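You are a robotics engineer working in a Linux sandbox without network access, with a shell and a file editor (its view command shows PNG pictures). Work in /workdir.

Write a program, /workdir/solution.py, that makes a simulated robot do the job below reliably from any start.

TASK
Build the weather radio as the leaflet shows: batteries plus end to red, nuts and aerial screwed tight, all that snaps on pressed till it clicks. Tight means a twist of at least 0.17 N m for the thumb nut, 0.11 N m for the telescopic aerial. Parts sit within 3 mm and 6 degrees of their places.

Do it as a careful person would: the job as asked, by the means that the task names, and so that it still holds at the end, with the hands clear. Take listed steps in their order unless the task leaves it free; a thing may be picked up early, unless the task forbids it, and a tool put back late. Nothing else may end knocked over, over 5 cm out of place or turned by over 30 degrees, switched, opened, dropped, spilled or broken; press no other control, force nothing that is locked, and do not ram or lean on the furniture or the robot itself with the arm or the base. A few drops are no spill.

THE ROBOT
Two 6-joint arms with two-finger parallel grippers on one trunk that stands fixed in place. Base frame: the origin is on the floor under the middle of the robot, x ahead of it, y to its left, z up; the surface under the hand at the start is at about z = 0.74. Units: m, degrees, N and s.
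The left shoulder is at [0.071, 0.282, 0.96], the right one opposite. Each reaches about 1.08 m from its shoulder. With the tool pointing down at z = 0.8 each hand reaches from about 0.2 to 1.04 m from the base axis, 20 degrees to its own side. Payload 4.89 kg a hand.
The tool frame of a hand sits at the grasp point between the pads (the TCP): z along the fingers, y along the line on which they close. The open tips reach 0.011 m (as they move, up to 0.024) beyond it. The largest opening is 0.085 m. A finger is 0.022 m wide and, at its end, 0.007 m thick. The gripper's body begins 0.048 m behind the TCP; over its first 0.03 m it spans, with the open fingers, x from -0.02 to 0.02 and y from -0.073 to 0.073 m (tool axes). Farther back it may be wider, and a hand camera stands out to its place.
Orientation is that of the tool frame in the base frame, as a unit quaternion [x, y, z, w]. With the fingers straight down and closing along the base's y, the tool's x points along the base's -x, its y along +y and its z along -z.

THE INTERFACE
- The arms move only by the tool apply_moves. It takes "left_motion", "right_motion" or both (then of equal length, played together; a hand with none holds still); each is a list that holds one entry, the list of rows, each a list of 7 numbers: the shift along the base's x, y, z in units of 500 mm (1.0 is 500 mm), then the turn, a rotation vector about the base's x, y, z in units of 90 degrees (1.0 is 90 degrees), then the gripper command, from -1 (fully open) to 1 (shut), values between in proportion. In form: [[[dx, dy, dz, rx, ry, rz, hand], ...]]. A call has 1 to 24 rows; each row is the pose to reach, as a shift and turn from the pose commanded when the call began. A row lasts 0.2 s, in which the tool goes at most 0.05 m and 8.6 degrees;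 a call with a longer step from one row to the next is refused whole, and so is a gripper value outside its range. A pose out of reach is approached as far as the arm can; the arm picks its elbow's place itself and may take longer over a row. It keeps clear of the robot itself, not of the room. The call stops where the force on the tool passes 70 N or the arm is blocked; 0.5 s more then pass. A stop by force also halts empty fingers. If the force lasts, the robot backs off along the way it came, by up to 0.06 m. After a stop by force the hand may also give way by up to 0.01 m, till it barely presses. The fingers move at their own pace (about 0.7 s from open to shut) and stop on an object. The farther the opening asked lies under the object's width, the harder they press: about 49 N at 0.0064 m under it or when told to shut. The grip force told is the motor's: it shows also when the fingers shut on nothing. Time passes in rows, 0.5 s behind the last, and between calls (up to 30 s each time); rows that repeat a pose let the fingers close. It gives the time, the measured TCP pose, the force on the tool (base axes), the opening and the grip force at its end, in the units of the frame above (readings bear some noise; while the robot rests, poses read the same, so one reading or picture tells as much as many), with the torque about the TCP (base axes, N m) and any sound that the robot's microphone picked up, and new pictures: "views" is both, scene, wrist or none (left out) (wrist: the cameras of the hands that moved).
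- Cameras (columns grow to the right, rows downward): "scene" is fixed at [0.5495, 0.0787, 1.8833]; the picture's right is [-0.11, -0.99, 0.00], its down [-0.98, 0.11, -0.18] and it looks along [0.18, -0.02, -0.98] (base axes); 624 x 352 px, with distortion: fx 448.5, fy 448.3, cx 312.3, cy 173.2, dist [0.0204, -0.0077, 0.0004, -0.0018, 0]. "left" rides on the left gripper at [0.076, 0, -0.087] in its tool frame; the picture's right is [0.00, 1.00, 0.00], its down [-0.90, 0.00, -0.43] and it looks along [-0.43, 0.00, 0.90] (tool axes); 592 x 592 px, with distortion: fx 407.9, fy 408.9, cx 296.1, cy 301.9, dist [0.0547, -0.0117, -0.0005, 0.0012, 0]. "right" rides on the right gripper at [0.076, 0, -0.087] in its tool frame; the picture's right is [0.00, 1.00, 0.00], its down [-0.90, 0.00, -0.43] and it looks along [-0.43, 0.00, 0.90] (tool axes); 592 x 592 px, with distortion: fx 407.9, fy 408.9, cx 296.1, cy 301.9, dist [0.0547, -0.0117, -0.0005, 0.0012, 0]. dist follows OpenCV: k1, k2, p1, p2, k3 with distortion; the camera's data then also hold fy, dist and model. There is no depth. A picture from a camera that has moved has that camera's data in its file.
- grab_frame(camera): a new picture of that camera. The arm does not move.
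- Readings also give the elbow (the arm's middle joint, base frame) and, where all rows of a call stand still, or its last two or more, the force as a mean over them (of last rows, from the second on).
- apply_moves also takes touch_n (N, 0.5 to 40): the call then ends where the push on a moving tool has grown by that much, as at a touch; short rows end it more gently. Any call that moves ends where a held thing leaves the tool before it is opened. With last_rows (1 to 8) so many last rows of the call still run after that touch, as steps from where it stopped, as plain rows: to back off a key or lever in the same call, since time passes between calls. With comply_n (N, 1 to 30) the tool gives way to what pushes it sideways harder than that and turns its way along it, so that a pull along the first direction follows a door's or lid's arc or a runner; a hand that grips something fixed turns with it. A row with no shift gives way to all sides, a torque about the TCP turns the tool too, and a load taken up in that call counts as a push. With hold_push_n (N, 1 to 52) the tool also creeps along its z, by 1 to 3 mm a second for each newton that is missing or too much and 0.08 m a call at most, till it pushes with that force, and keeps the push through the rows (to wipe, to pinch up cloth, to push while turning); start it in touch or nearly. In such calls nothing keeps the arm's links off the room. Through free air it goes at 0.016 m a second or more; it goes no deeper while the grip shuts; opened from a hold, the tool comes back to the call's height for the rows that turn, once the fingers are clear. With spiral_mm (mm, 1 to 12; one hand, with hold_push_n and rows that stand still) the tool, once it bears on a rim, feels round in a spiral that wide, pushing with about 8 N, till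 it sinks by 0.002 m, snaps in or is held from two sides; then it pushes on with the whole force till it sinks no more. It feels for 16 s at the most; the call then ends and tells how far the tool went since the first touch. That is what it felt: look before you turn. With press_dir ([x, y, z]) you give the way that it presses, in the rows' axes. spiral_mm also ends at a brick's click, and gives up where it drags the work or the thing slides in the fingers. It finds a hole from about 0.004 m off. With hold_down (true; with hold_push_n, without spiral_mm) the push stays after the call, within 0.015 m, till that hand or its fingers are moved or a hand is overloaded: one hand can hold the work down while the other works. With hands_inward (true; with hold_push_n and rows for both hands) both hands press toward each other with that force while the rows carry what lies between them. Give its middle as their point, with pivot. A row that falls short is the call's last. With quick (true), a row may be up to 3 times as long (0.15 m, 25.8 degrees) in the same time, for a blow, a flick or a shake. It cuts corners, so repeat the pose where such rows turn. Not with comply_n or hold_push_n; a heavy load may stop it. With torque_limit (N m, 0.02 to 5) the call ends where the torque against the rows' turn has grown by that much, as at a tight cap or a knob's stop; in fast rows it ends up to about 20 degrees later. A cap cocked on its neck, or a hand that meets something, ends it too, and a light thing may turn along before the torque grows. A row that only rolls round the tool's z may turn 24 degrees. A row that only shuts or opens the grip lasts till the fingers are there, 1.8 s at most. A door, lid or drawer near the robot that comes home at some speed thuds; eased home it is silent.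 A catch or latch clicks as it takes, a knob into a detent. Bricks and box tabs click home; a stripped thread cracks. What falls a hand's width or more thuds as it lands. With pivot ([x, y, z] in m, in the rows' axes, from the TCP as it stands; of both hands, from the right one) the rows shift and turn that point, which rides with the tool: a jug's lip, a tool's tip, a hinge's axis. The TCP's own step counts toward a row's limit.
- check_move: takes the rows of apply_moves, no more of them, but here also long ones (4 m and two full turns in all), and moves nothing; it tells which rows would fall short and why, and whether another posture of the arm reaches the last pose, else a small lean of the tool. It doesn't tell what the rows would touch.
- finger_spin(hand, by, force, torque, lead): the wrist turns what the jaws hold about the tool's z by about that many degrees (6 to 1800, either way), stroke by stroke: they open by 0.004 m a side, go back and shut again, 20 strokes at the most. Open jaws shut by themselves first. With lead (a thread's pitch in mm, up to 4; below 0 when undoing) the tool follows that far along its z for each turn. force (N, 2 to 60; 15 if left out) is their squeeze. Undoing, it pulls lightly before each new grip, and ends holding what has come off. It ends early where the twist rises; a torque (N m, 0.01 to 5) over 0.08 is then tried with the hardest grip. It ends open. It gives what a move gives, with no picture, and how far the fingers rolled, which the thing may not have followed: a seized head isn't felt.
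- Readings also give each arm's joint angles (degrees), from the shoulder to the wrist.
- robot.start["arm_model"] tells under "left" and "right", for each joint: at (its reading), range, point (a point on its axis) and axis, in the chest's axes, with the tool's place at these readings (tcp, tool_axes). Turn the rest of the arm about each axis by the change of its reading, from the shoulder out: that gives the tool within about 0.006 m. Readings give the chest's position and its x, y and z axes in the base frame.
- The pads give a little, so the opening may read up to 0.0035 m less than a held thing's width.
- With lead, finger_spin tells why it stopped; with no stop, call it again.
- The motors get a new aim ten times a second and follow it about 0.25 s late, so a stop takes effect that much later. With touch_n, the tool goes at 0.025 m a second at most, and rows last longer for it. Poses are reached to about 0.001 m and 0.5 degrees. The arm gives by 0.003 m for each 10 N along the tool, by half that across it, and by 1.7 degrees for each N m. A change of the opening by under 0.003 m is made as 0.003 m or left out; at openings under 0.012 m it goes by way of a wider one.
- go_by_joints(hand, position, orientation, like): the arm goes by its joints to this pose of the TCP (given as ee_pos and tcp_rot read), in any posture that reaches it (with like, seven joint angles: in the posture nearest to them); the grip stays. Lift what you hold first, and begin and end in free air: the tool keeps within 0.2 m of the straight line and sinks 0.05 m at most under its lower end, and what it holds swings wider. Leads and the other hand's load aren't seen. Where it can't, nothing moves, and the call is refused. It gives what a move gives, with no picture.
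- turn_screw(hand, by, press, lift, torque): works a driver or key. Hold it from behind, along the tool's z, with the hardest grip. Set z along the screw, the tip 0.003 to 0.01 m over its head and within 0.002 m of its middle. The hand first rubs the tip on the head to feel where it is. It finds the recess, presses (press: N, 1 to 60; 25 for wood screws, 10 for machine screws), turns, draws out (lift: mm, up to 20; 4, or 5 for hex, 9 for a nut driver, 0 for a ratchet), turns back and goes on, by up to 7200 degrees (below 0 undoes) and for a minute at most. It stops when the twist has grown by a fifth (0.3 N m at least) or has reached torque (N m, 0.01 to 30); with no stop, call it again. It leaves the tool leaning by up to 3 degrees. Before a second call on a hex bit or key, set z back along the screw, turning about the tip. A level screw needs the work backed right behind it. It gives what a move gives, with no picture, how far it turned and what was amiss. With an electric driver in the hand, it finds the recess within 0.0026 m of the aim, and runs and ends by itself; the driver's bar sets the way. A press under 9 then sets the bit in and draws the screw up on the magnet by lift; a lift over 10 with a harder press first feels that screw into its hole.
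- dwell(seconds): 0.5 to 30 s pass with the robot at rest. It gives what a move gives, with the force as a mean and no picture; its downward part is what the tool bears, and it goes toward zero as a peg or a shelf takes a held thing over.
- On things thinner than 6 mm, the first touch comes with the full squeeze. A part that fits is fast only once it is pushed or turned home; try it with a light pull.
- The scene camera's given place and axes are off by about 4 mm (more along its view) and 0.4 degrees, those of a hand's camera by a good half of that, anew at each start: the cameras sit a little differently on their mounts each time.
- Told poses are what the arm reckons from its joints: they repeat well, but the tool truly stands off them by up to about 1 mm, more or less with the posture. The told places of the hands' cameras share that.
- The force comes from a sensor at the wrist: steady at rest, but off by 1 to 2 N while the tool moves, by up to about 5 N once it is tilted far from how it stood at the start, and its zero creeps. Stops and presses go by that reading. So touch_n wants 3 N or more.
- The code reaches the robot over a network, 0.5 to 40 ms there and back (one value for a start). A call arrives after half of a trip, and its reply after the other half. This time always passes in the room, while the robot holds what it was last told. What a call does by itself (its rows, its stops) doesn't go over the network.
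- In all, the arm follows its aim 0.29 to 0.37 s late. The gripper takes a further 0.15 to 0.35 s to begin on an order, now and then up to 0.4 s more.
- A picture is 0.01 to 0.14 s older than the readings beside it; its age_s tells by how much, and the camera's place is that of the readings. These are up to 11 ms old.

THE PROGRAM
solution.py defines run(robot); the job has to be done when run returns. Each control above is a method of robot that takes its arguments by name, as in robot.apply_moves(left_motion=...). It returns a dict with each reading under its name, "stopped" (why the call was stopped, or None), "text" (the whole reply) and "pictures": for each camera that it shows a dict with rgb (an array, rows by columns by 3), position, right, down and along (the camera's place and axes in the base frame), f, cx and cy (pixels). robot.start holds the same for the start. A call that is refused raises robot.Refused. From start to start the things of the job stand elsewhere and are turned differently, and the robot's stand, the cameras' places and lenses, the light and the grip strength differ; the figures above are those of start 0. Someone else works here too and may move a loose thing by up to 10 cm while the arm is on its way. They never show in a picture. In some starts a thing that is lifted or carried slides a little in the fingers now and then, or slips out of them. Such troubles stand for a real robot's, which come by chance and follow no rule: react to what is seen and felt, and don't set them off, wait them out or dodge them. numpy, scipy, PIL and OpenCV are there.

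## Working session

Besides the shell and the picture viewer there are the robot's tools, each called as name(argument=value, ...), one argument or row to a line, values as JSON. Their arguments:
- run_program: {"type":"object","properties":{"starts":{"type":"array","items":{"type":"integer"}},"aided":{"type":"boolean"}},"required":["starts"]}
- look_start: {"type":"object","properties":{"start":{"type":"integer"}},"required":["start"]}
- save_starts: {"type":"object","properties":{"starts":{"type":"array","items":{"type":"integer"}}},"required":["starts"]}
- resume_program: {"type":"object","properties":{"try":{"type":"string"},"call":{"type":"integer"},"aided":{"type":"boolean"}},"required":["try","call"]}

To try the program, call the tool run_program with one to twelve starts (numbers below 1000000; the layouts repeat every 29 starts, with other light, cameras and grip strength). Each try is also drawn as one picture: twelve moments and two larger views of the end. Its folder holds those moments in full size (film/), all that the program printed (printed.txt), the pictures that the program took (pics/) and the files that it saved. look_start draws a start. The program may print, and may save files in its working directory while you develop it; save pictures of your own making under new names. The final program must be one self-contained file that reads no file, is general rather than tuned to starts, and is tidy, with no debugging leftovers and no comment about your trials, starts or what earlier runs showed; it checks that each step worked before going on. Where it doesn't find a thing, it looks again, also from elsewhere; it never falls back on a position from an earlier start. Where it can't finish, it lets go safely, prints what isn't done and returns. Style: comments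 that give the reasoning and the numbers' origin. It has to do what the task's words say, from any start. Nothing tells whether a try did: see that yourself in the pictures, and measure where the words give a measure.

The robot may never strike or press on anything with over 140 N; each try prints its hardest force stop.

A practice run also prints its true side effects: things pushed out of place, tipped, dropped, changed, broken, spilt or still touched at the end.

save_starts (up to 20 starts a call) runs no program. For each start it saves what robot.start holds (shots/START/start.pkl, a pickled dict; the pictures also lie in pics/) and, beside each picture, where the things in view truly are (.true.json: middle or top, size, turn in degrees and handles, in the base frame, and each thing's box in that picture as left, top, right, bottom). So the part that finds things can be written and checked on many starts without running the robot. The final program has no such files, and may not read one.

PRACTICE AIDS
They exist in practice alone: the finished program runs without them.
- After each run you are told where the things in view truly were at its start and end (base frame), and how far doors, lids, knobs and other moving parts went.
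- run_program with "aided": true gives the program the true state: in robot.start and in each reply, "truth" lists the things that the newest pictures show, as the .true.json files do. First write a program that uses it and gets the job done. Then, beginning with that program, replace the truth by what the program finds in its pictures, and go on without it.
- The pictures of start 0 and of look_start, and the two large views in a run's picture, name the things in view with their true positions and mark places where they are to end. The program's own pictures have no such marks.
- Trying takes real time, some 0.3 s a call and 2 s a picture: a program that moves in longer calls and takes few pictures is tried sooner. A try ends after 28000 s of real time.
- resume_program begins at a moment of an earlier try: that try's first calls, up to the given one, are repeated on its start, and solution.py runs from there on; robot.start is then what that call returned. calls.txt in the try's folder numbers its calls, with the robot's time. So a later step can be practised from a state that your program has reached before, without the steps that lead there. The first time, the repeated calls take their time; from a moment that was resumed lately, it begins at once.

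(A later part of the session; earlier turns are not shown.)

```bash
cd /workdir; cat src/k_job.py; cat dev/tail.py dev/mk.py
```

```text
# ---------------------------------------------------------------------------------------------
# Building
# ---------------------------------------------------------------------------------------------

AROUND = np.array([spin(Z, heading) for heading in range(0, 360, 15)])
# Push fits take up to 45 N. A part that slips off an edge under a press lands with twice its force,
# so the hardest press is kept for a part that has been put on anew.
PRESSES = (15, 25, 35, 45, 50)
# The aerial's rod slips in the fingers at about the twist asked for, so its knurled foot is taken from the side.
FOOT_GRIPS = [Grip(mm(0, 0, z) @ tool_turn(0, lean, 180), 0.0176) for z, lean in ((28, 50), (27, 55), (27, 62))]
CORNER = Shape(disc(0, 0, 0, 1, 70, 'top'), spacing=200)                     # the room to clear for a hand
STROKE = 30                                   # degrees
NUDGES = [(0, 0), (1.2, 0), (-1.2, 0), (0, 1.2), (0, -1.2)]                  # mm; where to try next if a part meets a rim


class Builder(Looker):
    tried = None                              # the hold that is being worked with

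    @property
    def clicked(self):
        return self.sounds[-1:] == ['snap']

    def take(self, thing, hold):
        """Looks at the thing from 8 and from 3.5 cm, grips it, and checks its width."""
        arm, grasp, views = hold.arm, inverse(thing.T) @ hold.tool, []
        arm.asked, self.tried = hold.opening, hold
        self.travel(arm, backed(hold.tool, LOOK))
        for distance in (0.035, 0):
            views.append(self.look(arm))
            self.confirm(thing, views)
            if not arm.move(backed(thing.T @ grasp, distance), 0.006, touch_n=6):
                raise Mishap(f'the fingers met something on their way to the {thing.kind.name}')
        arm.set_fingers(0)
        if not -hold.grip.play < arm.opening - hold.grip.width < 0.0025:
            raise Mishap(f'the {thing.kind.name} is not in the fingers as planned')
        # The arm misses its aim by some tenths of a millimetre. Across the pads the jaws make up for that.
        miss = inverse(arm.T) @ thing.T @ grasp
        arm.in_hand = pose(miss[:3, 3] * (1, 0, 1)) @ spin(Y, turn_between(UPRIGHT, miss)[1]) @ inverse(hold.grip.tool)
        arm.load, arm.hold = thing, hold._replace(tool=arm.T)

    def pick(self, thing, hold):
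        arm = hold.arm
        self.take(thing, hold)
        self.note_load(arm, self.look(arm))
        arm.move(raised(arm.T, LIFT), 0.008)

    def put_down(self, hold):
        arm, thing, self.tried = hold.arm, hold.arm.load, hold
        place = hold.tool @ inverse(hold.grip.tool)
        self.travel(arm, raised(hold.tool, LIFT))
        self.follow_load(arm, self.look(arm))
        tool = place @ inverse(arm.in_hand)
        arm.move(raised(tool, LIFT))
        arm.feel(raised(tool, -0.004))
        if arm.T[2, 3] - tool[2, 3] > 0.005:
            raise Mishap(f'something lies where the {arm.load.kind.name} was to be put')
        arm.let_go(hold.opening)
        thing.T, thing.stuck = place, False

    def put_aside(self, arm):
        """Puts the load on a free spot, or else back where it lay."""
        thing = arm.load
        holds = [best_hold(self.bench, arm, thing, T, arm.hold.grip) for T in self.bench.spots(thing, thing.middle)]
        self.put_down(min(holds + [arm.hold._replace(cost=9)], key=lambda hold: hold.cost))

    def carry_over(self, thing, legs):
        take, _, put = legs[0]
        self.pick(thing, take)
        self.put_down(put)

    def clear(self, things, keep_free):
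        """Moves the first of some parts that a hand can get at away from some bodies."""
        for thing in things:
            if legs := plan(self.bench, self.arms, thing, self.bench.spots(thing, keep_free[-1][1][:3, 3], keep_free)):
                return self.carry_over(thing, legs)
        self.free(things[0])

    def slide_chassis(self, step):
        """Nuts and aerial can only be screwed with the fingers straight down, which the arms can't do far out.
        So the chassis is first brought to where that serves for all seats; later only if it has been moved."""
        bench, chassis, steps = self.bench, self.chassis, STEPS[STEPS.index(step):]
        needs = (steps, 0.006) if step is STEPS[0] else ([step], 0.003 if step.twist else -0.02)
        for _ in range(10):
            if within_reach(self.arms, [chassis.T], *needs)[0]:
                return
            way, blocking = plan_chassis(bench, self.arms, steps)
            if way is None:
                raise Mishap('there is no place within reach for the chassis')
            if blocking:
                self.clear(sorted(blocking, key=lambda thing: thing.shape.radius), [(chassis.shape, T) for T in way])
                continue
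            legs = plan(bench, self.arms, chassis, way[-1:])
            if not legs:
                raise Mishap('the chassis can not be gripped')
            take, _, put = legs[0]
            self.take(chassis, take)
            take.arm.move(way[-1] @ take.grip.tool, 0.01)
            take.arm.let_go(put.opening)
            self.follow_radio([self.look(take.arm)])
        raise Mishap('the chassis is still out of reach')

    def lower(self, arm, tool, step, feel_round):
        """Feels a part into its seat and pushes it home; True if it came down far enough."""
        def high():
            return arm.T[2, 3] - tool[2, 3]

        def sink(force):
            before = np.inf
            while before - high() > MM and high() > -MM and not self.clicked:
                before = high()
                arm.push(force)

        arm.move(raised(tool, HOVER))
        rest = arm.force
        if step.lips:
            # Over 14 mm high, a battery's minus end is on the black contact, and a push would swing it in the fingers.
            for _ in range(4):
                if not arm.feel(raised(tool, -0.003)) or high() < 0.014:
                    break
                tool = pose(MM * self.chassis.T[:3, 0]) @ tool
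                arm.follow([raised(arm.T, 0.005), raised(tool, high() + 0.005)])
        elif arm.move(raised(tool, 0.016), 0.006, touch_n=6):
            arm.feel(raised(tool, -0.003))
        if step.push:
            sink(6)
            if (feel_round and not step.lips or high() > step.slack + step.lips) and not self.clicked:
                arm.push(8, spiral_mm=3 + 2 * feel_round)
                sink(step.push)
            elif step.push > 6:
                sink(step.push)
        arm.ease(rest)
        return self.clicked or high() < step.slack + 0.002 * (step.push > 0)

    def insert(self, thing, step, hold):
        """A part that can be pushed finds its seat by feeling round; the bulb is tried at a few places instead."""
        arm, chassis, self.tried = hold.arm, self.chassis, hold
        seat = inverse(chassis.T) @ hold.tool @ inverse(hold.grip.tool)
        for retry, nudge in enumerate(NUDGES[:2] if step.push else NUDGES):
            self.travel(arm, raised(chassis.T @ seat @ inverse(arm.in_hand), HOVER))
            view = self.look(arm)
            if thing.kind.name != 'bulb':                 # the fingers hide most of it
                self.follow_load(arm, view)
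            if thing.kind.name != 'panel':                # it hides the chassis
                self.follow_radio([view])
            if self.lower(arm, mm(*nudge, 0) @ chassis.T @ seat @ inverse(arm.in_hand), step, bool(retry or thing.stuck)):
                arm.let_go(hold.opening)
                thing.seat, thing.proud, thing.stuck = step.seat, step.above * (step.push > 0 and not self.clicked), False
                if not step.push:                         # it drops the rest of the way
                    thing.T = raised(thing.T, -step.above)
                return
            arm.move(raised(arm.T, HOVER), 0.01)
        self.radio_in_doubt = True
        self.put_aside(arm)
        if thing.fallen and thing.kind.hollow:            # it may well have its hole on top
            thing.T = thing.T @ pose(2 * thing.shape.middle) @ FLIPPED
        raise Mishap(f'the {thing.kind.name} does not go into its place')

    def inspect(self, thing, step, arm):
        """Checks that a part has stayed in its seat; presses and screws will tell more by touch. Feeling round
        can drag the radio along, so that is fitted too. If one picture leaves a doubt, two more are taken."""
        def seated(views):
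            if len(views) > 1 or thing.kind.name != 'panel':
                self.refit(self.chassis, views, DRIFT)
            near = neighbours(self.bench.bodies(thing), thing.shape, thing.T)
            T, share = fit(views, thing.shape, thing.T, ASKEW / 2, near)
            return share > 0.2 and (step.top or step.twist or step.holds(inverse(self.chassis.T) @ T))

        if not (seated([self.look(arm)]) or seated(self.look_around(thing.middle))):
            self.give_up_seat(thing, 'is not in its place')
        self.bench.place_radio(self.chassis.T)

    @staticmethod
    def give_up_seat(thing, why):
        thing.seat, thing.lost, thing.fallen = None, True, True
        raise Mishap(f'the {thing.kind.name} {why}')

    def hold_upright(self, thing, grips, gaps=GAPS):
        """The best hold on a seated part by one of the grips, which may be turned to any heading."""
        headings = inverse(pose(turn=thing.T[:3, :3])) @ AROUND
        hold = min((best_hold(self.bench, arm, thing, thing.T, grip, symmetries=headings, gaps=gaps)
                    for arm in self.arms for grip in grips),
                   key=lambda hold: hold.cost + 0.5 * np.linalg.norm((hold.arm.T - thing.T)[:2, 3]))
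        if hold.cost == np.inf:
            raise Mishap(f'no hand can get at the {thing.kind.name}')
        return hold

    def approach(self, thing, hold):
        """Brings the hand close to a hold on a seated part, and returns that hold's pose as now seen."""
        grasp = inverse(thing.T) @ hold.tool
        hold.arm.asked, self.tried = hold.opening, hold
        self.travel(hold.arm, backed(hold.tool, HOVER))
        self.follow_radio([self.look(hold.arm)])
        return thing.T @ grasp

    def touch_top(self, thing, top, above=0.008):
        """Sets the shut fingertips on a part, feeling their way from so far above. Returns the arm, its force
        in free air, and the part's height above where it should be."""
        tips = [Grip(mm(0, 0, top) @ raised(backed(tool_turn(0, lean, 180), tip_reach(0)), above), 0) for lean in (0, 12)]
        hold = self.hold_upright(thing, tips, gaps=[0])
        arm, tool = hold.arm, self.approach(thing, hold)
        arm.move(raised(tool, 0.004), 0.01)
        rest = arm.force
        if not arm.feel(raised(tool, -above - 0.008)):
            self.give_up_seat(thing, 'is not in its place')
        return arm, rest, arm.T[2, 3] - tool[2, 3] + above

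    def press(self, thing, step):
        arm, rest, high = self.touch_top(thing, step.top)
        for force in PRESSES[:1 if high > step.slack + step.lips + 0.0035 else 4 + thing.stubborn]:       # never hard on a rim
            if not self.clicked:
                arm.push(force)
        arm.ease(rest)
        arm.move(backed(arm.T, LOOK), 0.02)
        if not self.clicked:
            thing.seat, thing.stuck, thing.stubborn = None, True, True
            thing.T = raised(self.chassis.T @ step.seat, high)
            if high > 0.003:
                thing.T, share = fit_tipped(self.look_closely(thing), self.bench, thing)
                thing.lost = thing.fallen = not share > PRESENT
            raise Mishap(f'the {thing.kind.name} does not click')
        thing.proud = 0.0

    def spin_down(self, thing, torque, turns):
        """Twirls a part down its thread from above; True if the twist rose to the torque within so many turns."""
        hold = self.hold_upright(thing, thing.kind.grips[:1])
        arm, tool = hold.arm, self.approach(thing, hold)
        if not arm.move(tool, 0.006, touch_n=6):
            raise Mishap(f'the fingers met something on their way to the {thing.kind.name}')
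        for _ in range(turns):
            turns -= arm.twirl(min(1440, int(360 * turns)), torque) / 360
            if arm.stopped or turns < 0.3:
                break
        tight = 'rose to the torque' in arm.stopped
        arm.let_go(hold.opening)
        return tight

    def tighten_foot(self, thing, torque):
        """Turns the aerial clockwise by its foot, stroke by stroke, till two strokes running end at the torque."""
        strokes = [[best_hold(self.bench, arm, thing, thing.T, grip, symmetries=(heading @ spin(Z, -turn))[None])
                    for turn in (0, STROKE / 2, STROKE)] for arm in self.arms for grip in FOOT_GRIPS for heading in AROUND]
        holds = min(strokes, key=lambda holds: sum(hold.cost for hold in holds))
        if any(hold.cost == np.inf for hold in holds):
            raise Mishap('no hand can get at the foot of the aerial')
        arm, tool, stops = holds[0].arm, self.approach(thing, holds[0]), 0
        for _ in range(15):
            if not arm.move(tool, 0.006, touch_n=8):
                raise Mishap('the fingers met something on their way to the aerial')
            arm.set_fingers(0)
            way = [twisted(arm.T, np.radians([0, 0, 0, 0, 0, -turn]), tool[:3, 3]) for turn in range(2, STROKE + 1, 2)]
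            stops = 0 if arm.follow(way, torque_limit=torque) else stops + 1
            arm.set_fingers(holds[0].opening)
            if stops == 2:
                break
        arm.let_go(holds[0].opening)
        return stops == 2

    def screw(self, thing, step):
        """The twist aimed at lies well above the one asked for, as the wrist's reading is noisy."""
        if thing.kind.name == 'aerial':
            self.spin_down(thing, 0.07, 5)
            tight = self.tighten_foot(thing, step.twist + 0.1)
        else:
            tight = self.spin_down(thing, step.twist + 0.05, 8)
        if not tight:
            self.give_up_seat(thing, 'does not get tight')
        thing.proud = 0.0
        self.bench.place_radio(self.chassis.T)
        arm, _, high = self.touch_top(thing, thing.shape.high[2] / MM, 0.012)
        arm.move(backed(arm.T, HOVER), 0.02)
        if high > 0.0025:
            raise Mishap(f'the {thing.kind.name} is tight before it is down')

    def free(self, thing):
        """Gets a part out of a corner where no proper grip has room: takes it anyhow, or clears a neighbour away."""
        bench, corner = self.bench, [(CORNER, pose(thing.middle))]
        near = [other for other in bench.movable() if neighbours([(other.shape, other.T)], thing.shape, thing.T)]
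        for loose in sorted(near, key=lambda other: np.linalg.norm(other.middle - thing.middle)):
            proper = loose.kind
            for kind in [proper, lump(loose)][loose is thing:1 + (loose.shape.radius < 0.05)]:
                loose.kind = kind
                legs = plan(bench, self.arms, loose, bench.spots(loose, loose.middle, corner))
< truncated lines 284-304 >
...  legs, thing = min(plans, key=lambda p: sum(take.cost + put.cost + HANDLING for take, _, put in p[0]))
            if len(legs) == 1:
                take, _, put = legs[0]
                self.pick(thing, take)
                self.insert(thing, step, put)
                self.inspect(thing, step, put.arm)
                return
            self.carry_over(thing, legs)
        raise Mishap(f'the {step.kind.name} does not come to lie as it can be fitted')

    def work(self, step):
        """Does what is still missing of a step."""
        def part():
            return next((thing for thing in self.bench.things if thing.seat is step.seat), None)

        if not part():
            self.slide_chassis(step)
            self.place(step)
        thing = part()
        if step.top and not self.clicked:
            self.press(thing, step)
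        if step.twist:
            self.screw(thing, step)
        if step.kind.name in ('panel', 'lid'):            # from now on the radio is known by their edges
            self.bench.things.remove(thing)
            shape = self.chassis.shape = self.chassis.shape.joined(thing.shape, step.seat[:3, 3])
            self.chassis.kind = Kind('chassis', shape, HANDLE_GRIPS)
        self.sounds.clear()

    def recover(self):
        """Frees the hands: a load is put down, and empty fingers open a little and draw back."""
        for arm in self.arms:
            if arm.load and arm.load.seat is None:
                self.put_aside(arm)
            elif arm.load or arm.T[2, 3] < TABLE + 0.1:
                arm.let_go(max(arm.asked, arm.opening + 0.008 * (arm.opening > 0.002)))
        if self.radio_in_doubt:
            self.relocate_radio()
        self.seek_lost()

    def attempt(self, action, *arguments):
        """Tries an action till it works, some times; False if it doesn't."""
        for retry in range(12):
            try:
                if retry:
                    self.recover()
                action(*arguments)
                return True
            except Exception as mishap:                   # a spoilt picture can upset the sums too; the hands must get free
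                print(f'Trouble: {mishap}.')
                self.bench.jinxed += [self.tried] if self.tried else []
                self.tried = None
        return False

    def leave(self):
        """A load for which no free spot could be reached is lowered onto whatever is under it."""
        for arm in self.arms:
            if arm.load:
                arm.feel(raised(arm.T, TABLE - arm.T[2, 3]))
                arm.let_go(arm.hold.opening)
            self.park(arm)


def run(robot):
    builder, left = Builder(robot), list(STEPS)
    if builder.attempt(builder.take_stock):
        while left and builder.attempt(builder.work, left[0]):
            left.pop(0)
    if left:
        builder.attempt(builder.recover)
    builder.attempt(builder.leave)
    print('Not done: ' + ', '.join(step.kind.name for step in left) if left else 'The radio is built.')


# ============================ development logging (not part of the final file) ============================
import pickle as _pk, time as _tm, traceback as _tb
_S = dict(n=0, t=0.0, truth=None, f=None)
_TRUE = {'chassis': 'radio chassis', 'panel': 'radio panel', 'lid': 'battery lid', 'battery': 'radio battery', 'aerial': 'telescopic aerial',
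         'crank': 'winding crank', 'bulb': 'alert lamp', 'cap': 'lamp dome', 'stand': 'parts rest', 'tray': 'battery rest'}
import builtins as _bi
def _p(*a):
    with open('dev.txt', 'a') as f: _bi.print(f"[{_S['n']}]", *a, file=f)
def print(*a):
    _p(*a)
    if str(a[0]).startswith('Trouble') and not isinstance(__import__('sys').exc_info()[1], Mishap): _p('Error', _tb.format_exc())
    if 'was found' in str(a[0]): _S['nf'] = _S.get('nf', 0) + 1
    if not str(a[0]).startswith('Trouble'): _bi.print(*a)
def _r(v, k=1): return str(np.round(np.asarray(v, float), k).tolist()).replace(',', '')
def _rel(A, B, about=np.zeros(3), axes=np.eye(3)):
    return f"{_r((carry(B, about) - carry(A, about)) @ axes * 1000)}{_r(turn_between(A, B) @ axes)}"
def _true(t):
    c = [x for x in _S['truth'] or () if x['name'] == _TRUE.get(t.kind.name, t.kind.name)]
    if not c: return ''
    x = min(c, key=lambda x: np.linalg.norm(np.array(x['centre']) - t.middle))
    return f" TRUE-me {_r((np.array(x['centre']) - t.middle) * 1000, 0)} yaw {x['yaw']} tilt {x['tilt']} z {x['foot_top_z']}"
class _Rec:
    def __init__(s, robot):
        s.r, s.start, s.Refused = robot, robot.start, robot.Refused
        s.dump('start', {}, robot.start)
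    def dump(s, name, kw, r):
        if _S['f'] is None: return
        d = dict(r); d['pictures'] = {c: {k: v for k, v in p.items() if k != 'rgb'} for c, p in (r.get('pictures') or {}).items()}
        _pk.dump((name, kw, d), _S['f']); _S['f'].flush()
    def __getattr__(s, name):
        def call(**kw):
            r = getattr(s.r, name)(**kw); _S['n'] += 1; _S['t'] = r.get('time_s', _S['t'])
            if r.get('pictures') and r.get('truth') is not None: _S['truth'] = r['truth']
            s.dump(name, kw, r)
            side = kw.get('hand') or ('left' if 'left_motion' in kw else 'right')
            odd = [l[:230].replace('the left tool went since the first touch', 'went').replace('the right tool went since the first touch', 'went').replace('the twist at the wrist', 'twist') for l in r['text'].split('\n') if l and 'joints allow' not in l and not l.startswith(('time_s', 'left_', 'right_', 'chest', 'strokes', 'picture', 'stops so far'))]
            odd = ['touch' if 'as much as was asked' in l else l for l in odd]
            opts = {k[:6]: round(v, 2) for k, v in kw.items() if not k.endswith('motion') and k not in ('views', 'press_dir', 'hand', 'force', 'lead')}
            if odd or 'hold_push_n' in kw or 'torque_limit' in kw:
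                _p('   ', side[0], name[:6], opts, 'at', _r(np.array(r[side + '_ee_pos']) * 1000), 'F', _r(r[side + '_force']), 'tz', r[side + '_wrist_torque'][2], 'w', r[side + '_grip_width'], '|', '; '.join(odd))
            return r
        return call
def _wrap(cls, name, before=None, after=None):
    f = getattr(cls, name)
    def g(s, *a, **k):
        m = before(s, *a, **k) if before else None
        r = f(s, *a, **k)
        if after: after(s, m, r, *a, **k)
        return r
    setattr(cls, name, g)
def _h(h): return f"{h.arm.side[0]} lean {angle(h.tool[:3, 2], -Z):.0f} w {h.grip.width * 1000:.0f} open {h.opening * 1000:.0f} cost {h.cost:.1f} at {_r(h.tool[:3, 3], 3)}"
_find, _fit = find, fit
def find(views, bench, kind, *a):
    r = _find(views, bench, kind, *a); _p('  find', kind.name, f'{r[0]:.2f}', '' if r[1] is None else _r(r[1].middle, 3) + _r(r[1].T[2, :3], 2) + _true(r[1])); return r
_wrap(Looker, 'refit', lambda s, t, *a: t.T, lambda s, T0, r, t, v, *a: _p('  refit', t.kind.name, len(v), f'share {r:.2f}', _rel(T0, t.T, t.shape.middle), _true(t) if t.kind.name != 'chassis' else ''))
_wrap(Looker, 'sight_load', None, lambda s, m, r, arm, v, H, *a: _p('  sight', f'share {r[1]:.2f}', _rel(H, r[0], arm.load.shape.middle), _true(arm.load)))
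_wrap(Looker, 'follow_load', None, lambda s, m, r, arm, v: arm.in_hand is not arm.first_sight[0] and _p('  SLID', _rel(arm.first_sight[0], arm.in_hand, arm.load.shape.middle), _true(arm.load)))
class _Quit(BaseException): pass
def _search(s, k, *a):
    _p('SEARCH', k.name)
    if _S.get('nf', 0) >= 2: raise _Quit('gave up searching')
_wrap(Looker, 'search', _search)
_wrap(Builder, 'take', lambda s, t, h: _p(' take', t.kind.name, _h(h)), lambda s, m, r, t, h: _p(f'  gripped {h.arm.opening * 1000:.1f} F', _r(h.arm.force)))
_wrap(Builder, 'put_down', lambda s, h: _p(' put_down', _h(h)))
_wrap(Builder, 'insert', lambda s, t, st, h: _p(' insert', t.kind.name, _h(h)))
_wrap(Builder, 'lower', None, lambda s, m, r, arm, tool, st, fr: _p('  lowered', r, _rel(tool, arm.T, axes=s.chassis.T[:3, :3]), 'F', _r(arm.force), s.sounds))
_wrap(Builder, 'approach', lambda s, t, h: _p(' approach', t.kind.name, _h(h)))
_wrap(Builder, 'touch_top', None, lambda s, m, r, t, *a: _p(f'  top high {r[2] * 1000:.1f} z {r[0].T[2, 3] * 1000:.1f}'))
_wrap(Arm, 'ease', None, lambda s, m, r, rest: _p(f'  eased z {s.T[2, 3] * 1000:.1f} F', _r(s.force - rest)))
def _insp(s, T0, r, t, st, arm):
    T, sh = _fit([_S['view']], t.shape, t.T, ASKEW / 2, neighbours(s.bench.bodies(t), t.shape, t.T))
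    _p('  inspect', t.kind.name, f'share {sh:.2f}', _rel(t.T, T, t.shape.middle, s.chassis.T[:3, :3]), _true(t))
_wrap(Builder, 'inspect', lambda s, t, st, arm: t.T, _insp)
_wrap(Builder, 'free', lambda s, t: _p('FREE', t.kind.name))
_wrap(Looker, 'examine', None, lambda s, m, r, t, v: _p('  examined', t.kind.name, r, _r(t.middle, 3), 'up', _r(t.T[2, :3], 2), _true(t)))
def _snap(s, m, view, arm):
    _S['view'] = view; b = s.bench
    d = dict(n=_S['n'], side=arm.side, pic={k: v for k, v in arm.pictures[arm.side].items() if k != 'rgb'}, truth=_S['truth'], low=b.low, high=b.high, solids=s.chassis and s.chassis.shape.solids,
             things=[(t.kind.name, t.T, t.seat, t.lost, t.fallen) for t in b.things],
             arms=[dict({k: getattr(a, k) for k in ('T', 'opening', 'asked', 'mount_error', 'top_colour', 'in_hand', 'first_sight')}, hold=a.hold and a.hold._replace(arm=None, grip=tuple(a.hold.grip))[:], load=b.things.index(a.load) if a.load in b.things else None) for a in s.arms])
    if _S.get('cl') is not b.clutter: _S['cl'] = b.clutter; d['clutter'] = (np.packbits(b.clutter == 0), b.foreign, b.on_top)
    with open('snaps.pkl', 'ab') as f: _pk.dump(d, f)
_wrap(Looker, 'look', None, _snap)
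_wrap(Looker, 'relocate_radio', lambda s: _p('RELOCATE'))
def _step(s, st):
    _S['b'] = s; _p('STEP', STEPS.index(st), st.kind.name, f"cpu {_tm.process_time():.0f} t {_S['t']:.0f}")
_wrap(Builder, 'work', _step)
_wrap(Builder, 'recover', lambda s: _p('RECOVER'))
import random as _rd
_rng = _rd.Random(1)
def _drop(s, arm, why):
    t = arm.load; arm.load = None; t.lost = t.fallen = True; _p('  SABOTAGE', why, t.kind.name)
    return t
def _sab_pick(s, m, r, t, hold):
    arm = hold.arm
    if getattr(t, 'mode', None) is None:
        t.mode = _rng.choice(globals().get('MODES', ['tilt', 'tilt', 'move', 'hover', 'flip'])) if _rng.random() < globals().get('SAB', 0) and t.kind.name in globals().get('ONLY', KINDS) else ''
        if t.mode == 'flip' and not t.kind.hollow: t.mode = 'tilt'
    mode = t.mode
    if mode in ('tilt', 'move'):
        t.mode = ''
        if mode == 'tilt' and t.shape.radius < 0.07:
            for a in _rng.sample([50, 40, -35, -25], 4):
                G = raised(arm.T, 0.012) @ spin(Y, a)
                if arm.reaches(G) and angle(G[:3, 2], -Z) < 55 and s.bench.room(arm.spheres(G, 0.06), t).min() > 0.005: arm.move(G); break
            _drop(s, arm, mode); arm.set_fingers(arm.opening + 0.012); arm.follow([arm.T] * 3)
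        else:
            d = unit((s.chassis.middle - t.middle) * (1, 1, 0)) * 0.012 + 0.008 * Z
            _drop(s, arm, mode); arm.asked = arm.opening + 0.012; arm.follow([pose(d * k) @ arm.T for k in range(1, 5)])
        raise Mishap(f'the {t.kind.name} was dropped on purpose')
_wrap(Builder, 'pick', None, _sab_pick)
def _sab_lower(s, arm, tool, st, fr):
    t = arm.load
    if getattr(t, 'mode', '') == 'hover':
        t.mode = ''; G = pose((_rng.uniform(-.03, .03), _rng.uniform(-.03, .03), 0.005)) @ arm.T
        if s.bench.room(arm.spheres(G, arm.opening + .012), t).min() > 0.004: arm.move(G)
        _drop(s, arm, 'hover'); arm.set_fingers(arm.opening + 0.012); arm.follow([arm.T] * 3)
        raise Mishap(f'the {t.kind.name} was dropped on purpose')
_wrap(Builder, 'lower', _sab_lower)
def _sab_insert(s, t, st, hold):
    if getattr(t, 'mode', '') == 'flip':
        t.mode = ''; _p('  SABOTAGE flip', t.kind.name); s.put_aside(hold.arm)
        for _ in range(4):
            sp = s.bench.spots(t, t.middle); legs = plan(s.bench, s.arms, t, [T for T in sp if T[2, 2] < -0.9], sp)
            if t.T[2, 2] < -0.9 or not legs: break
            s.carry_over(t, legs)
        t.lost = t.fallen = True
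        raise Mishap(f'the {t.kind.name} was flipped on purpose')
_wrap(Builder, 'insert', _sab_insert)
_run = run
def _skipping(robot):
    b = Builder(robot); bad = []
    if b.attempt(b.take_stock):
        for st in STEPS:
            if not b.attempt(b.work, st):
                bad.append(st.kind.name); b.attempt(b.recover); b.sounds.clear()
                b.bench.things = [t for t in b.bench.things if not t.lost]
                if STEPS.index(st) < 9: break
    b.attempt(b.leave); print('Not done:', bad)
def _restore(B):
    import base64, zlib
    s = _pk.loads(zlib.decompress(base64.b64decode(RESUME))); b = B.bench; c = s['clutter']
    b.low, b.high, b.foreign, b.on_top, b.carved = s['low'], s['high'], c[1], c[2], True
    b.clutter = ndimage.distance_transform_edt(np.unpackbits(c[0])[:b.clutter.size].reshape(b.clutter.shape) == 0) * b.grid.cell
    for name, T, seat, lost, fallen in s['things']:
        t = Thing(KINDS[name], T); t.seat, t.lost, t.fallen = seat, lost, fallen; b.things.append(t)
        if seat is not None and name != 'chassis': t.seat = min((st.seat for st in STEPS), key=lambda x: np.abs(x - seat).sum())
    if len(s['solids']) != len(CHASSIS.solids):
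        B.chassis.shape = Shape(*s['solids'], spacing=2); B.chassis.kind = Kind('chassis', B.chassis.shape, HANDLE_GRIPS)
    for a, x in zip(B.arms, s['arms']):
        a.mount_error, a.top_colour, a.asked = x['mount_error'], x['top_colour'], a.opening
        if x['load'] is not None: b.things[x['load']].lost = b.things[x['load']].fallen = True
    work = B.work; B.work = lambda st: STEPS.index(st) >= s['step'] and work(st)
    B.recover()
def run(robot):
    if 'RESUME' in globals(): Builder.take_stock = _restore
    _S['f'] = open('log.pkl', 'wb')
    if 'STOP_AT' in globals(): del STEPS[STOP_AT:]
    _rng.seed(str(robot.start['left_ee_pos']) + str([p['f'] for p in (robot.start.get('pictures') or {}).values()]))
    try: (_skipping if 'SAB' in globals() else _run)(_Rec(robot))
    except (Exception, _Quit): _p(_tb.format_exc()); print(_tb.format_exc()[-200:])
    _p('END', f'cpu {_tm.process_time():.0f}')
import sys,glob,pickle,base64,zlib
s=''.join(open(f).read() for f in sorted(glob.glob('/workdir/src/[a-z]_*.py')))
args=sys.argv[1:]
if args[:1]!=['final']:
    for i,a in enumerate(args):
        if a.startswith('RESUME='):     # RESUME=run:start:n:step
            import R
            run,st,n,step=a[7:].split(':'); S=[x for x in R.snaps(R.rd(st,run)) if x['n']<=int(n)]
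            d=dict(S[-1],clutter=[x['clutter'] for x in S if 'clutter' in x][-1],step=int(step),truth=None); print('snap',d['n'])
            args[i]='RESUME='+repr(base64.b64encode(zlib.compress(pickle.dumps(d))))
    s+=open('/workdir/dev/tail.py').read()+'\n'.join(args)+'\n'
compile(s,'solution.py','exec'); open('/workdir/solution.py','w').write(s); print(len(s.splitlines()),'lines')
```

```bash
cd /workdir; sed -n 278,310p src/k_job.py; cat dev/ed.py dev/N.sh dev/S.sh dev/L.sh dev/R.py dev/C.py; cat dev/b1.py
```

```text
        near = [other for other in bench.movable() if neighbours([(other.shape, other.T)], thing.shape, thing.T)]
        for loose in sorted(near, key=lambda other: np.linalg.norm(other.middle - thing.middle)):
            proper = loose.kind
            for kind in [proper, lump(loose)][loose is thing:1 + (loose.shape.radius < 0.05)]:
                loose.kind = kind
                legs = plan(bench, self.arms, loose, bench.spots(loose, loose.middle, corner))
                loose.kind = proper
                if legs:
                    return self.carry_over(loose, legs)
        self.recheck(self.look_around(thing.middle))
        thing.stuck = False                               # if it can't be lifted from its seat, it is pressed again
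        raise Mishap(f'no hand can bring the {thing.kind.name} to its place')

    def place(self, step):
        """Brings the handiest part of a kind into its seat, changing grips on the way where that is needed."""
        for _ in range(5):
            things = self.loose(step.kind)
            for thing in things:
                if step.holds(inverse(self.chassis.T) @ thing.T) and not thing.stuck:         # it fell right into place
                    thing.seat, thing.proud = step.seat, step.above * (step.push > 0)
                    return
            plans = [(plan_seating(self.bench, self.arms, thing, step), thing) for thing in things]
            plans = [(legs, thing) for legs, thing in plans if legs]
            if not plans:
                self.free(things[0])
                continue
            legs, thing = min(plans, key=lambda p: sum(take.cost + put.cost + HANDLING for take, _, put in p[0]))
            if len(legs) == 1:
                take, _, put = legs[0]
                self.pick(thing, take)
                self.insert(thing, step, put)
                self.inspect(thing, step, put.arm)
                return
def sub(f,a,b):
    f=f if f.startswith('/') else '/workdir/src/'+f
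    s=open(f).read(); assert s.count(a)>=1,(f,a); open(f,'w').write(s.replace(a,b,1))
def between(f,a,b,new):
    """replace from the start of a up to (not including) b"""
    f=f if f.startswith('/') else '/workdir/src/'+f
    s=open(f).read(); i=s.index(a); j=len(s) if b is None else s.index(b,i+1); open(f,'w').write(s[:i]+new+s[j:])
#!/bin/bash
# N.sh start fromCall toCall : trimmed log without the rechecks of others
f=$(ls -d /workdir/runs/${R:-*}_start$1 | tail -1)/dev.txt
awk -F'[][]' "\$2>=$2 && \$2<=$3" $f | grep -v "RECOVER\|eased" | sed 's/ TRUE-me/ T/; s/ yaw.*tilt/ t/; s/ z \[0.*//; s/apply_ //; s/-0\.0\b/0/g; s/\([0-9]\)\.0\b/\1/g; s/share //; s/  */ /g; s/ tz [-0-9.]*//' | awk '{k=$0; sub(/^\[[0-9]*\] /,"",k); sub(/cpu.*/,"",k); if(!(k in s))print; s[k]}' | cut -c1-${W:-130}
#!/bin/bash
# S.sh start... : one-line-per-event summary of the latest run of each start
for s in "$@"; do f=$(ls -d /workdir/runs/*_start$s | tail -1)/dev.txt; echo "== $s $(tail -1 $f)"; grep "Trouble\|SABOT\|examined\|Error\|Not done\|SLID" $f | sed 's/ TRUE-me/ T/; s/ yaw.*tilt/ t/; s/ z \[.*//; s/Trouble: the/!/; s/-0\.0\b/0/g; s/\b0\.0\b/0/g; s/  */ /g' | grep -v "on purpose" | cut -c1-${W:-110}; done
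#!/bin/bash
# L.sh start from to : trimmed log
f=$(ls -d /workdir/runs/*_start$1 | tail -1)/dev.txt
awk "/STEP $2 /{p=1} /STEP ${3:-99} /{p=0} p" $f | sed 's/ TRUE-me/ T/; s/ yaw.*tilt/ t/; s/ z \[0.*//; s/apply_ //; s/-0\.0\b/0/g; s/\b0\.0\b/0/g; s/the right tool went since the first touch/went/; s/the left tool went since the first touch/went/; s/share //; s/  */ /g' | cut -c1-${W:-170}
# offline access to a run's snapshots
from lib import *
from PIL import Image
def stream(f):
    with open(f,'rb') as h:
        while True:
            try: yield pickle.load(h)
            except EOFError: return
class FR: pass
_c={}
def rd(start,run=None): return sorted(glob.glob(f'/workdir/runs/{run or "*"}_start{start}'))[-1]
def snaps(d):
    if d not in _c: _c[d]=list(stream(d+'/snaps.pkl'))
    return _c[d]
def state(d,n,clutter=True):
    """builder and view at the picture of call n (or the last one before)"""
    S=snaps(d); i=max(k for k,s in enumerate(S) if s['n']<=n); s=S[i]
    r=FR(); r.start=next(stream(d+'/log.pkl'))[2] if os.path.exists(d+'/log.pkl') else load(f"/workdir/shots/{int(d.split('start')[-1])%29}/start.pkl"); B=Builder(r); b=B.bench
    b.low,b.high=s['low'],s['high']
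    if b.low is None: s2=next(x for x in S if x['low'] is not None); b.low,b.high=s2['low'],s2['high']
    c=[x['clutter'] for x in S[:i+1] if 'clutter' in x][-1]
    b.foreign,b.on_top=c[1],c[2]
    if clutter: b.clutter=ndimage.distance_transform_edt(np.unpackbits(c[0])[:b.clutter.size].reshape(b.clutter.shape)==0)*b.grid.cell; b.carved=True
    for name,T,seat,lost,fallen in s['things']:
        t=Thing(KINDS[name],T); t.seat,t.lost,t.fallen=seat,lost,fallen; b.things.append(t)
        if seat is not None and name!='chassis': t.seat=min((st.seat for st in STEPS),key=lambda x:np.abs(x-seat).sum())
    if s['solids'] is not None and len(s['solids'])!=len(CHASSIS.solids):
        B.chassis.shape=CHASSIS.joined(PANEL,STEPS[7].seat[:3,3])
        if not b.one('lid'): B.chassis.shape=B.chassis.shape.joined(LID,STEPS[8].seat[:3,3])
    for a,x in zip(B.arms,s['arms']):
        a.__dict__.update(x); a.load=None if x['load'] is None else b.things[x['load']]
        if a.top_colour is None: a.top_colour=next(y['arms'][a.side=='right']['top_colour'] for y in S if y['arms'][a.side=='right']['top_colour'] is not None)
    B.truth=s['truth']
    return B,(viewof(d,s,B) if glob.glob(d+'/pics/*.png') else None)
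def picfile(d,s):
    S=snaps(d); fs=sorted((f for f in glob.glob(d+'/pics/*.png') if not os.path.basename(f).startswith('000')),key=lambda f:int(os.path.basename(f).split('_')[0]))
    fs=fs[-len(S):]; f=fs[[x['n'] for x in S].index(s['n'])]; assert s['side'] in f; return f
def viewof(d,s,B):
    if isinstance(s,int): s=[x for x in snaps(d) if x['n']<=s][-1]
    a=B.arms[s['side']=='right']; keep=a.T,a.opening; x=s['arms'][s['side']=='right']; a.T,a.opening=x['T'],x['opening']
    v=View(dict(s['pic'],rgb=np.array(Image.open(picfile(d,s)).convert('RGB'))),a,B.bench); a.T,a.opening=keep; return v
def label(im,t): cv2.putText(im,str(t),(4,18),0,.6,(0,255,255),2); return im
if __name__=='__main__':
    # python R.py start:n[:name,...] ... -> sheet of pictures with the outlines of the named things
    ims=[]
    for spec in sys.argv[1:]:
        st,n,*names=spec.split(':'); d=rd(st); B,v=state(d,int(n),False)
        items=[(t.shape,t.T,B.bench.bodies(t)) for t in B.bench.things if names and any(t.kind.name.startswith(x) for x in names[0].split(','))]
        ims.append(label(draw(v,items,1 if len(sys.argv)>3 else 1.6),spec))
    sheet(ims,min(3,len(ims)))
# python C.py [-r crop] [-s scale] start:n:name ... -> crops round the named thing (pose after that picture's fit)
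from R import *
A=sys.argv[1:]; crop,sc,run=150,2,None
while A[0][0]=='-':
    if A[0]=='-r': crop=int(A[1])
    elif A[0]=='-R': run=A[1]
    else: sc=float(A[1])
    A=A[2:]
ims=[]
for spec in A:
    st,ns,name,*at=spec.split(':'); d=rd(st,run)
    for n in map(int,ns.split(',')):
        nxt=int(at[0]) if at else min([s['n'] for s in snaps(d) if s['n']>n] or [n]); B,_=state(d,nxt,False); v=viewof(d,n,B)
        ts=[t for t in B.bench.things if t.kind.name.startswith(name)]
        t=min(ts,key=lambda t:np.linalg.norm(v.project(t.middle)-(296,230))+300*(t.seat is not None))
        ims.append(label(draw(v,[(t.shape,t.T,B.bench.bodies(t))],sc,crop),f'{st}:{n}'))
sheet(ims,min(len(ims),max(1,1500//(2*crop))))
import lib,re
from a5 import *
def mk(p):
    b0,rb,g0,rg,g1,rm,t1,rt=p
    return Shape(disc(0, 0, b0, g0, rb, 'chrome'), disc(0, 0, g0, g1, rg, 'glass'), disc(0,0,g1,(g1+t1)/2,rm,'glass'),disc(0, 0, (g1+t1)/2, t1, rt, 'glass'), spacing=1)
C=[]
for st,n2,k,flip in ((195,628,3,0),(176,73,3,0),(173,1087,3,1),(173,1061,3,1),(175,1127,2,0),(195,632,2,0),(176,54,2,0)):
    d=rd(st); N=[s['n'] for s in snaps(d)]; ns=N[N.index(n2)-k+1:][:k]
    B,_=state(d,n2 if k==2 else N[N.index(n2)+1],False); t=B.bench.one('bulb'); V=[viewof(d,n,B) for n in ns]; near=neighbours(B.bench.bodies(t),t.shape,t.T)
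    T=t.T@mm(0,0,41.3)@FLIPPED if flip else t.T
    C.append([V,fit(V,t.shape,T,FLAT,near)[0],near])
def score(p):
    sh=mk(p); return np.array([fit(V,sh,T,FLAT,near,(4,3))[1] for V,T,near in C])
p=np.array([0,4.6,12,6.8,29.3,5.2,32.7,3.2]); best=score(p).mean(); print(best)
for it in range(2):
  for i in range(8):
    for s in (1,-1):
        while True:
            q=p.copy(); q[i]+=s*(0.2 if i%2 else 0.4); sc=score(q).mean()
            if sc>best+1e-3: p,best=q,sc
            else: break
  print(p,best,score(p).round(2))
sh=mk(p); sheet([draw(v,[(sh,fit(V,sh,T,FLAT,near,(4,3))[0],near)],3,150) for V,T,near in C[:5] for v in V[-2:]],5)
```

```bash
cd /workdir/dev; cp -r ../src src_bak5; ./N.sh 199 560 700 | head -90
```

```text
[564] find small knob 0.39 [0.858 -0.485 0.748][0 0 1] T [-85 699 1] t 0
[570] examined small knob True [0.858 -0.484 0.748] up [0 0 1] T [-85 698 1] t 0
[570] STEP 12 small knob cpu 90 t 1408
[570] take small knob l lean 0 w 22 open 44 cost 0 at [0.772 0.214 0.767]
[573] refit small knob 1 0.95 [0.4 -0.1 0][0 0 0] T [1 0 1] t 0
[575] refit small knob 2 0.91 [0.2 0 0][0 0 0] T [1 0 1] t 0
[577] gripped 21.6 F [-1.1 0.1 0.1]
[578] sight 0.75 [0.1 -0.2 0][0 0 0] T [1 -1 1] t 0
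[579] insert small knob l lean 1 w 22 open 44 cost 0 at [0.682 0.04 0.815]
[583] sight 0.79 [-0.5 0.2 1][0 -0.1 0] T [1 -1 0] t 1
[583] refit chassis 1 0.66 [0.5 0.6 0][0 0 0] 
[586] l {'touch_': 4} at [683.1 40.4 816.1] F [-1.6 0.3 0.5] w 0.0216 | touch
[587] l {'hold_p': 6} at [683.4 40.4 815.9] F [-2.2 1.1 6] w 0.0216 | 
[588] lowered True [0.3 0.2 1.5][-0.1 -0.1 0.1] F [-1.6 0.2 0.5] []
[591] refit chassis 1 0.68 [-0.2 -0.3 0][0 0 -0.1] 
[591] inspect small knob 0.82 [0.6 0 0.7][-0.6 0.1 0] T [1 0 2] t 0
[591] approach small knob l lean 0 w 0 open 0 cost 0 at [0.683 0.04 0.837]
[593] refit chassis 1 0.65 [0.1 0.2 0][0 0 -0.1] 
[595] l {'touch_': 4} at [683.5 39.9 829.5] F [-1.5 -0.1 1.4] w 0 | touch
[595] top high 0.3 z 829.5
[596] l {'hold_p': 15} at [683.5 40.1 828.4] F [-5 2.1 14.6] w 0 | heard: snap
[599] STEP 13 small knob cpu 92 t 1455
[599] take small knob r lean 0 w 22 open 44 cost 0 at [0.858 -0.484 0.767]
[602] refit small knob 1 0.47 [1 1.2 0][0 0 0] T [-175 523 48] t 0
[604] refit small knob 2 0.50 [0.6 -0.1 0][0 0 0] T [-176 523 48] t 0
[605] r {'touch_': 6} at [859.4 -483.8 796] F [-0.1 0 2] w 0.0448 | touch
[605] Trouble: the fingers met something on their way to the small knob.
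[607] take small knob r lean 0 w 22 open 44 cost 0 at [0.86 -0.483 0.767]
[609] refit small knob 1 0.48 [0 0.3 0][0 0 0] T [-176 523 48] t 0
[611] refit small knob 2 0.49 [0.5 -0.1 0][0 0 0] T [-176 523 48] t 0
[612] r {'touch_': 6} at [860.2 -483 795.9] F [0 0.3 1.7] w 0.044 | touch
[616] refit small knob 1 0.49 [-1.6 -0.9 0][0 0 0] T [-174 524 48] t 0
[618] refit small knob 2 0.48 [0 -0.1 0][0 0 0] T [-174 524 48] t 0
[619] r {'touch_': 6} at [858.3 -483.4 796] F [-0.4 0.3 0.5] w 0.044 | touch
[623] refit small knob 1 0.46 [-0.4 -0.3 0][0 0 0] T [-174 525 48] t 0
[625] refit small knob 2 0.46 [0.2 0.1 0][0 0 0] T [-174 524 48] t 0
[626] r {'touch_': 6} at [858.4 -484.4 796] F [-0.2 0.2 1.3] w 0.044 | touch
[630] refit small knob 1 0.46 [-0.2 0.2 0][0 0 0] T [-174 524 48] t 0
[632] refit small knob 2 0.46 [0.1 -0.3 0][0 0 0] T [-174 525 48] t 0
[633] r {'touch_': 6} at [858 -484.9 795.9] F [-0.4 -0.2 1.4] w 0.044 | touch
[635] take small knob r lean 0 w 22 open 44 cost 0 at [0.858 -0.485 0.767]
[637] refit small knob 1 0.47 [0 -0.6 0][0 0 0] T [-174 525 48] t 0
[639] refit small knob 2 0.48 [0.3 0.3 0][0 0 0] T [-174 525 48] t 0
[640] r {'touch_': 6} at [858.2 -485.7 795.9] F [-0.5 0.3 1] w 0.044 | touch
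[644] refit small knob 1 0.49 [-0.1 1.1 0][0 0 0] T [-174 524 48] t 0
[646] refit small knob 2 0.49 [0 -0.3 0][0 0 0] T [-174 524 48] t 0
[647] r {'touch_': 6} at [858.8 -483.5 796] F [-0.6 -0.2 1.6] w 0.044 | touch
[651] refit small knob 1 0.49 [0.4 0.7 0][0 0 0] T [-175 523 48] t 0
[653] refit small knob 2 0.48 [-0.1 -0.3 0][0 0 0] T [-175 524 48] t 0
[654] r {'touch_': 6} at [859.1 -483.6 795.9] F [-0.6 -0.2 1.4] w 0.044 | touch
[656] take small knob r lean 0 w 22 open 44 cost 0 at [0.859 -0.484 0.767]
[658] refit small knob 1 0.46 [0.5 0.6 0][0 0 0] T [-175 523 48] t 0
[660] refit small knob 2 0.50 [0 -0.1 0][0 0 0] T [-175 523 48] t 0
[661] r {'touch_': 6} at [859.3 -483.3 796] F [0 0.3 1.6] w 0.044 | touch
[663] take small knob r lean 0 w 22 open 44 cost 0.1 at [0.859 -0.483 0.767]
[666] refit small knob 1 0.44 [0.1 -3.5 0][0 0 0] T [-175 527 48] t 0
[668] refit small knob 2 0.46 [-0.4 0.4 0][0 0 0] T [-175 526 48] t 0
[669] r {'touch_': 6} at [859.3 -486.8 796.1] F [-1.4 0.5 0.6] w 0.044 | touch
[671] take small knob r lean 0 w 22 open 44 cost 0.1 at [0.859 -0.486 0.767]
[673] refit small knob 1 0.46 [3.2 2 0][0 0 0] T [-178 524 48] t 0
[675] refit small knob 2 0.47 [-0.8 1 0][0 0 0] T [-177 523 48] t 0
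[676] r {'touch_': 6} at [861.7 -483.9 795.9] F [-0.4 -0.8 1.7] w 0.044 | touch
[678] take small knob r lean 15 w 22 open 44 cost 0.1 at [0.858 -0.483 0.769]
[680] refit small knob 1 0.51 [-1.7 0.1 0][0 0 0] T [-176 523 48] t 0
[682] refit small knob 2 0.49 [-0.1 -0.2 0][0 0 0] T [-175 523 48] t 0
[684] Trouble: the small knob is not in the fingers as planned.
[686] STEP 14 crank cpu 98 t 1604
[686] take crank l lean 42 w 44 open 66 cost 1.1 at [0.685 0.25 0.766]
[689] refit crank 1 0.85 [-0.7 0.1 0][0 0 1.2] 
[691] refit crank 2 0.84 [0.4 0.1 0][0 0 0.2] 
[693] gripped 43.5 F [-3.1 2.3 0.7]
[694] sight 0.68 [-0.5 -0.2 0][0 0 0] 
[695] put_down l lean 48 w 44 open 66 cost 1.4 at [0.658 0.371 0.764]
[699] sight 0.79 [-1.1 0.3 1.8][0.6 0.3 -0.7] 
```

```bash
cd /workdir/dev; ./N.sh 199 520 566 | head -40; OPENBLAS_NUM_THREADS=1 python R.py 199:564:small 199:602:small 199:570:small
```

```text
[520] l {'hold_p': 6} at [776.2 45.9 815.1] F [-1.7 0.5 5.5] w 0.0335 | 
[522] lowered True [0.3 0.7 0.4][0.4 0.2 -0.2] F [-1.4 0.1 0] []
[525] refit chassis 1 0.71 [-0.3 0.2 0][0 0 0.1] 
[525] inspect tuning knob 0.91 [0.6 0.4 -0.1][-0.7 -1.6 0] T [2 1 1] t 0
[525] approach tuning knob l lean 0 w 0 open 0 cost 0 at [0.775 0.046 0.838]
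[527] refit chassis 1 0.67 [0.4 -0.4 0][0 0 0.1] 
[529] l {'touch_': 4} at [775.8 45.6 829.7] F [-1.3 -0.3 0.5] w 0 | touch
[529] top high -0.6 z 829.7
[530] l {'hold_p': 15} at [775.8 45 829.5] F [-1.9 1.4 14.4] w 0 | 
[531] l {'hold_p': 25} at [775.8 45.1 829.2] F [-3.8 1.1 24.9] w 0 | 
[532] l {'hold_p': 35} at [775.9 45.3 828.2] F [-7.8 1.5 34.7] w 0 | heard: snap
[536] STEP 12 small knob cpu 85 t 1342
[536] take small knob l lean 0 w 22 open 44 cost 0 at [0.626 0.281 0.767]
[538] refit small knob 1 0.87 [-1 1 0][0 0 0] T [1 0 1] t 0
[540] refit small knob 2 0.85 [0.1 0 0][0 0 0] T [1 0 1] t 0
[542] gripped 21.6 F [-0.9 0.7 -0.2]
[543] sight 0.73 [-0.3 0 0][0 0 0] T [1 0 1] t 0
[545] SABOTAGE tilt small knob
[546] l {} at [625 282.1 809.7] F [0.3 -0.2 -1.7] w 0.0332 | heard: thud
[547] l {} at [625 282.1 809.8] F [0 -0.2 -1.3] w 0.0332 | heard: thud
[547] Trouble: the small knob was dropped on purpose.
[549] SEARCH small knob
[553] refit crank 2 0.86 [-0.2 -0.5 0][0 0 -0.6] 
[553] refit small knob 2 0.82 [-0.5 0.6 0][0 0 0] T [1 0 1] t 0
[553] find small knob 0.17 [0.45 0.264 0.748][0 0 1] T [323 -50 1] t 0
[559] examined small knob False [0.448 0.264 0.748] up [0 0 1] T [325 -50 1] t 0
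[564] find small knob 0.39 [0.858 -0.485 0.748][0 0 1] T [-85 699 1] t 0
```

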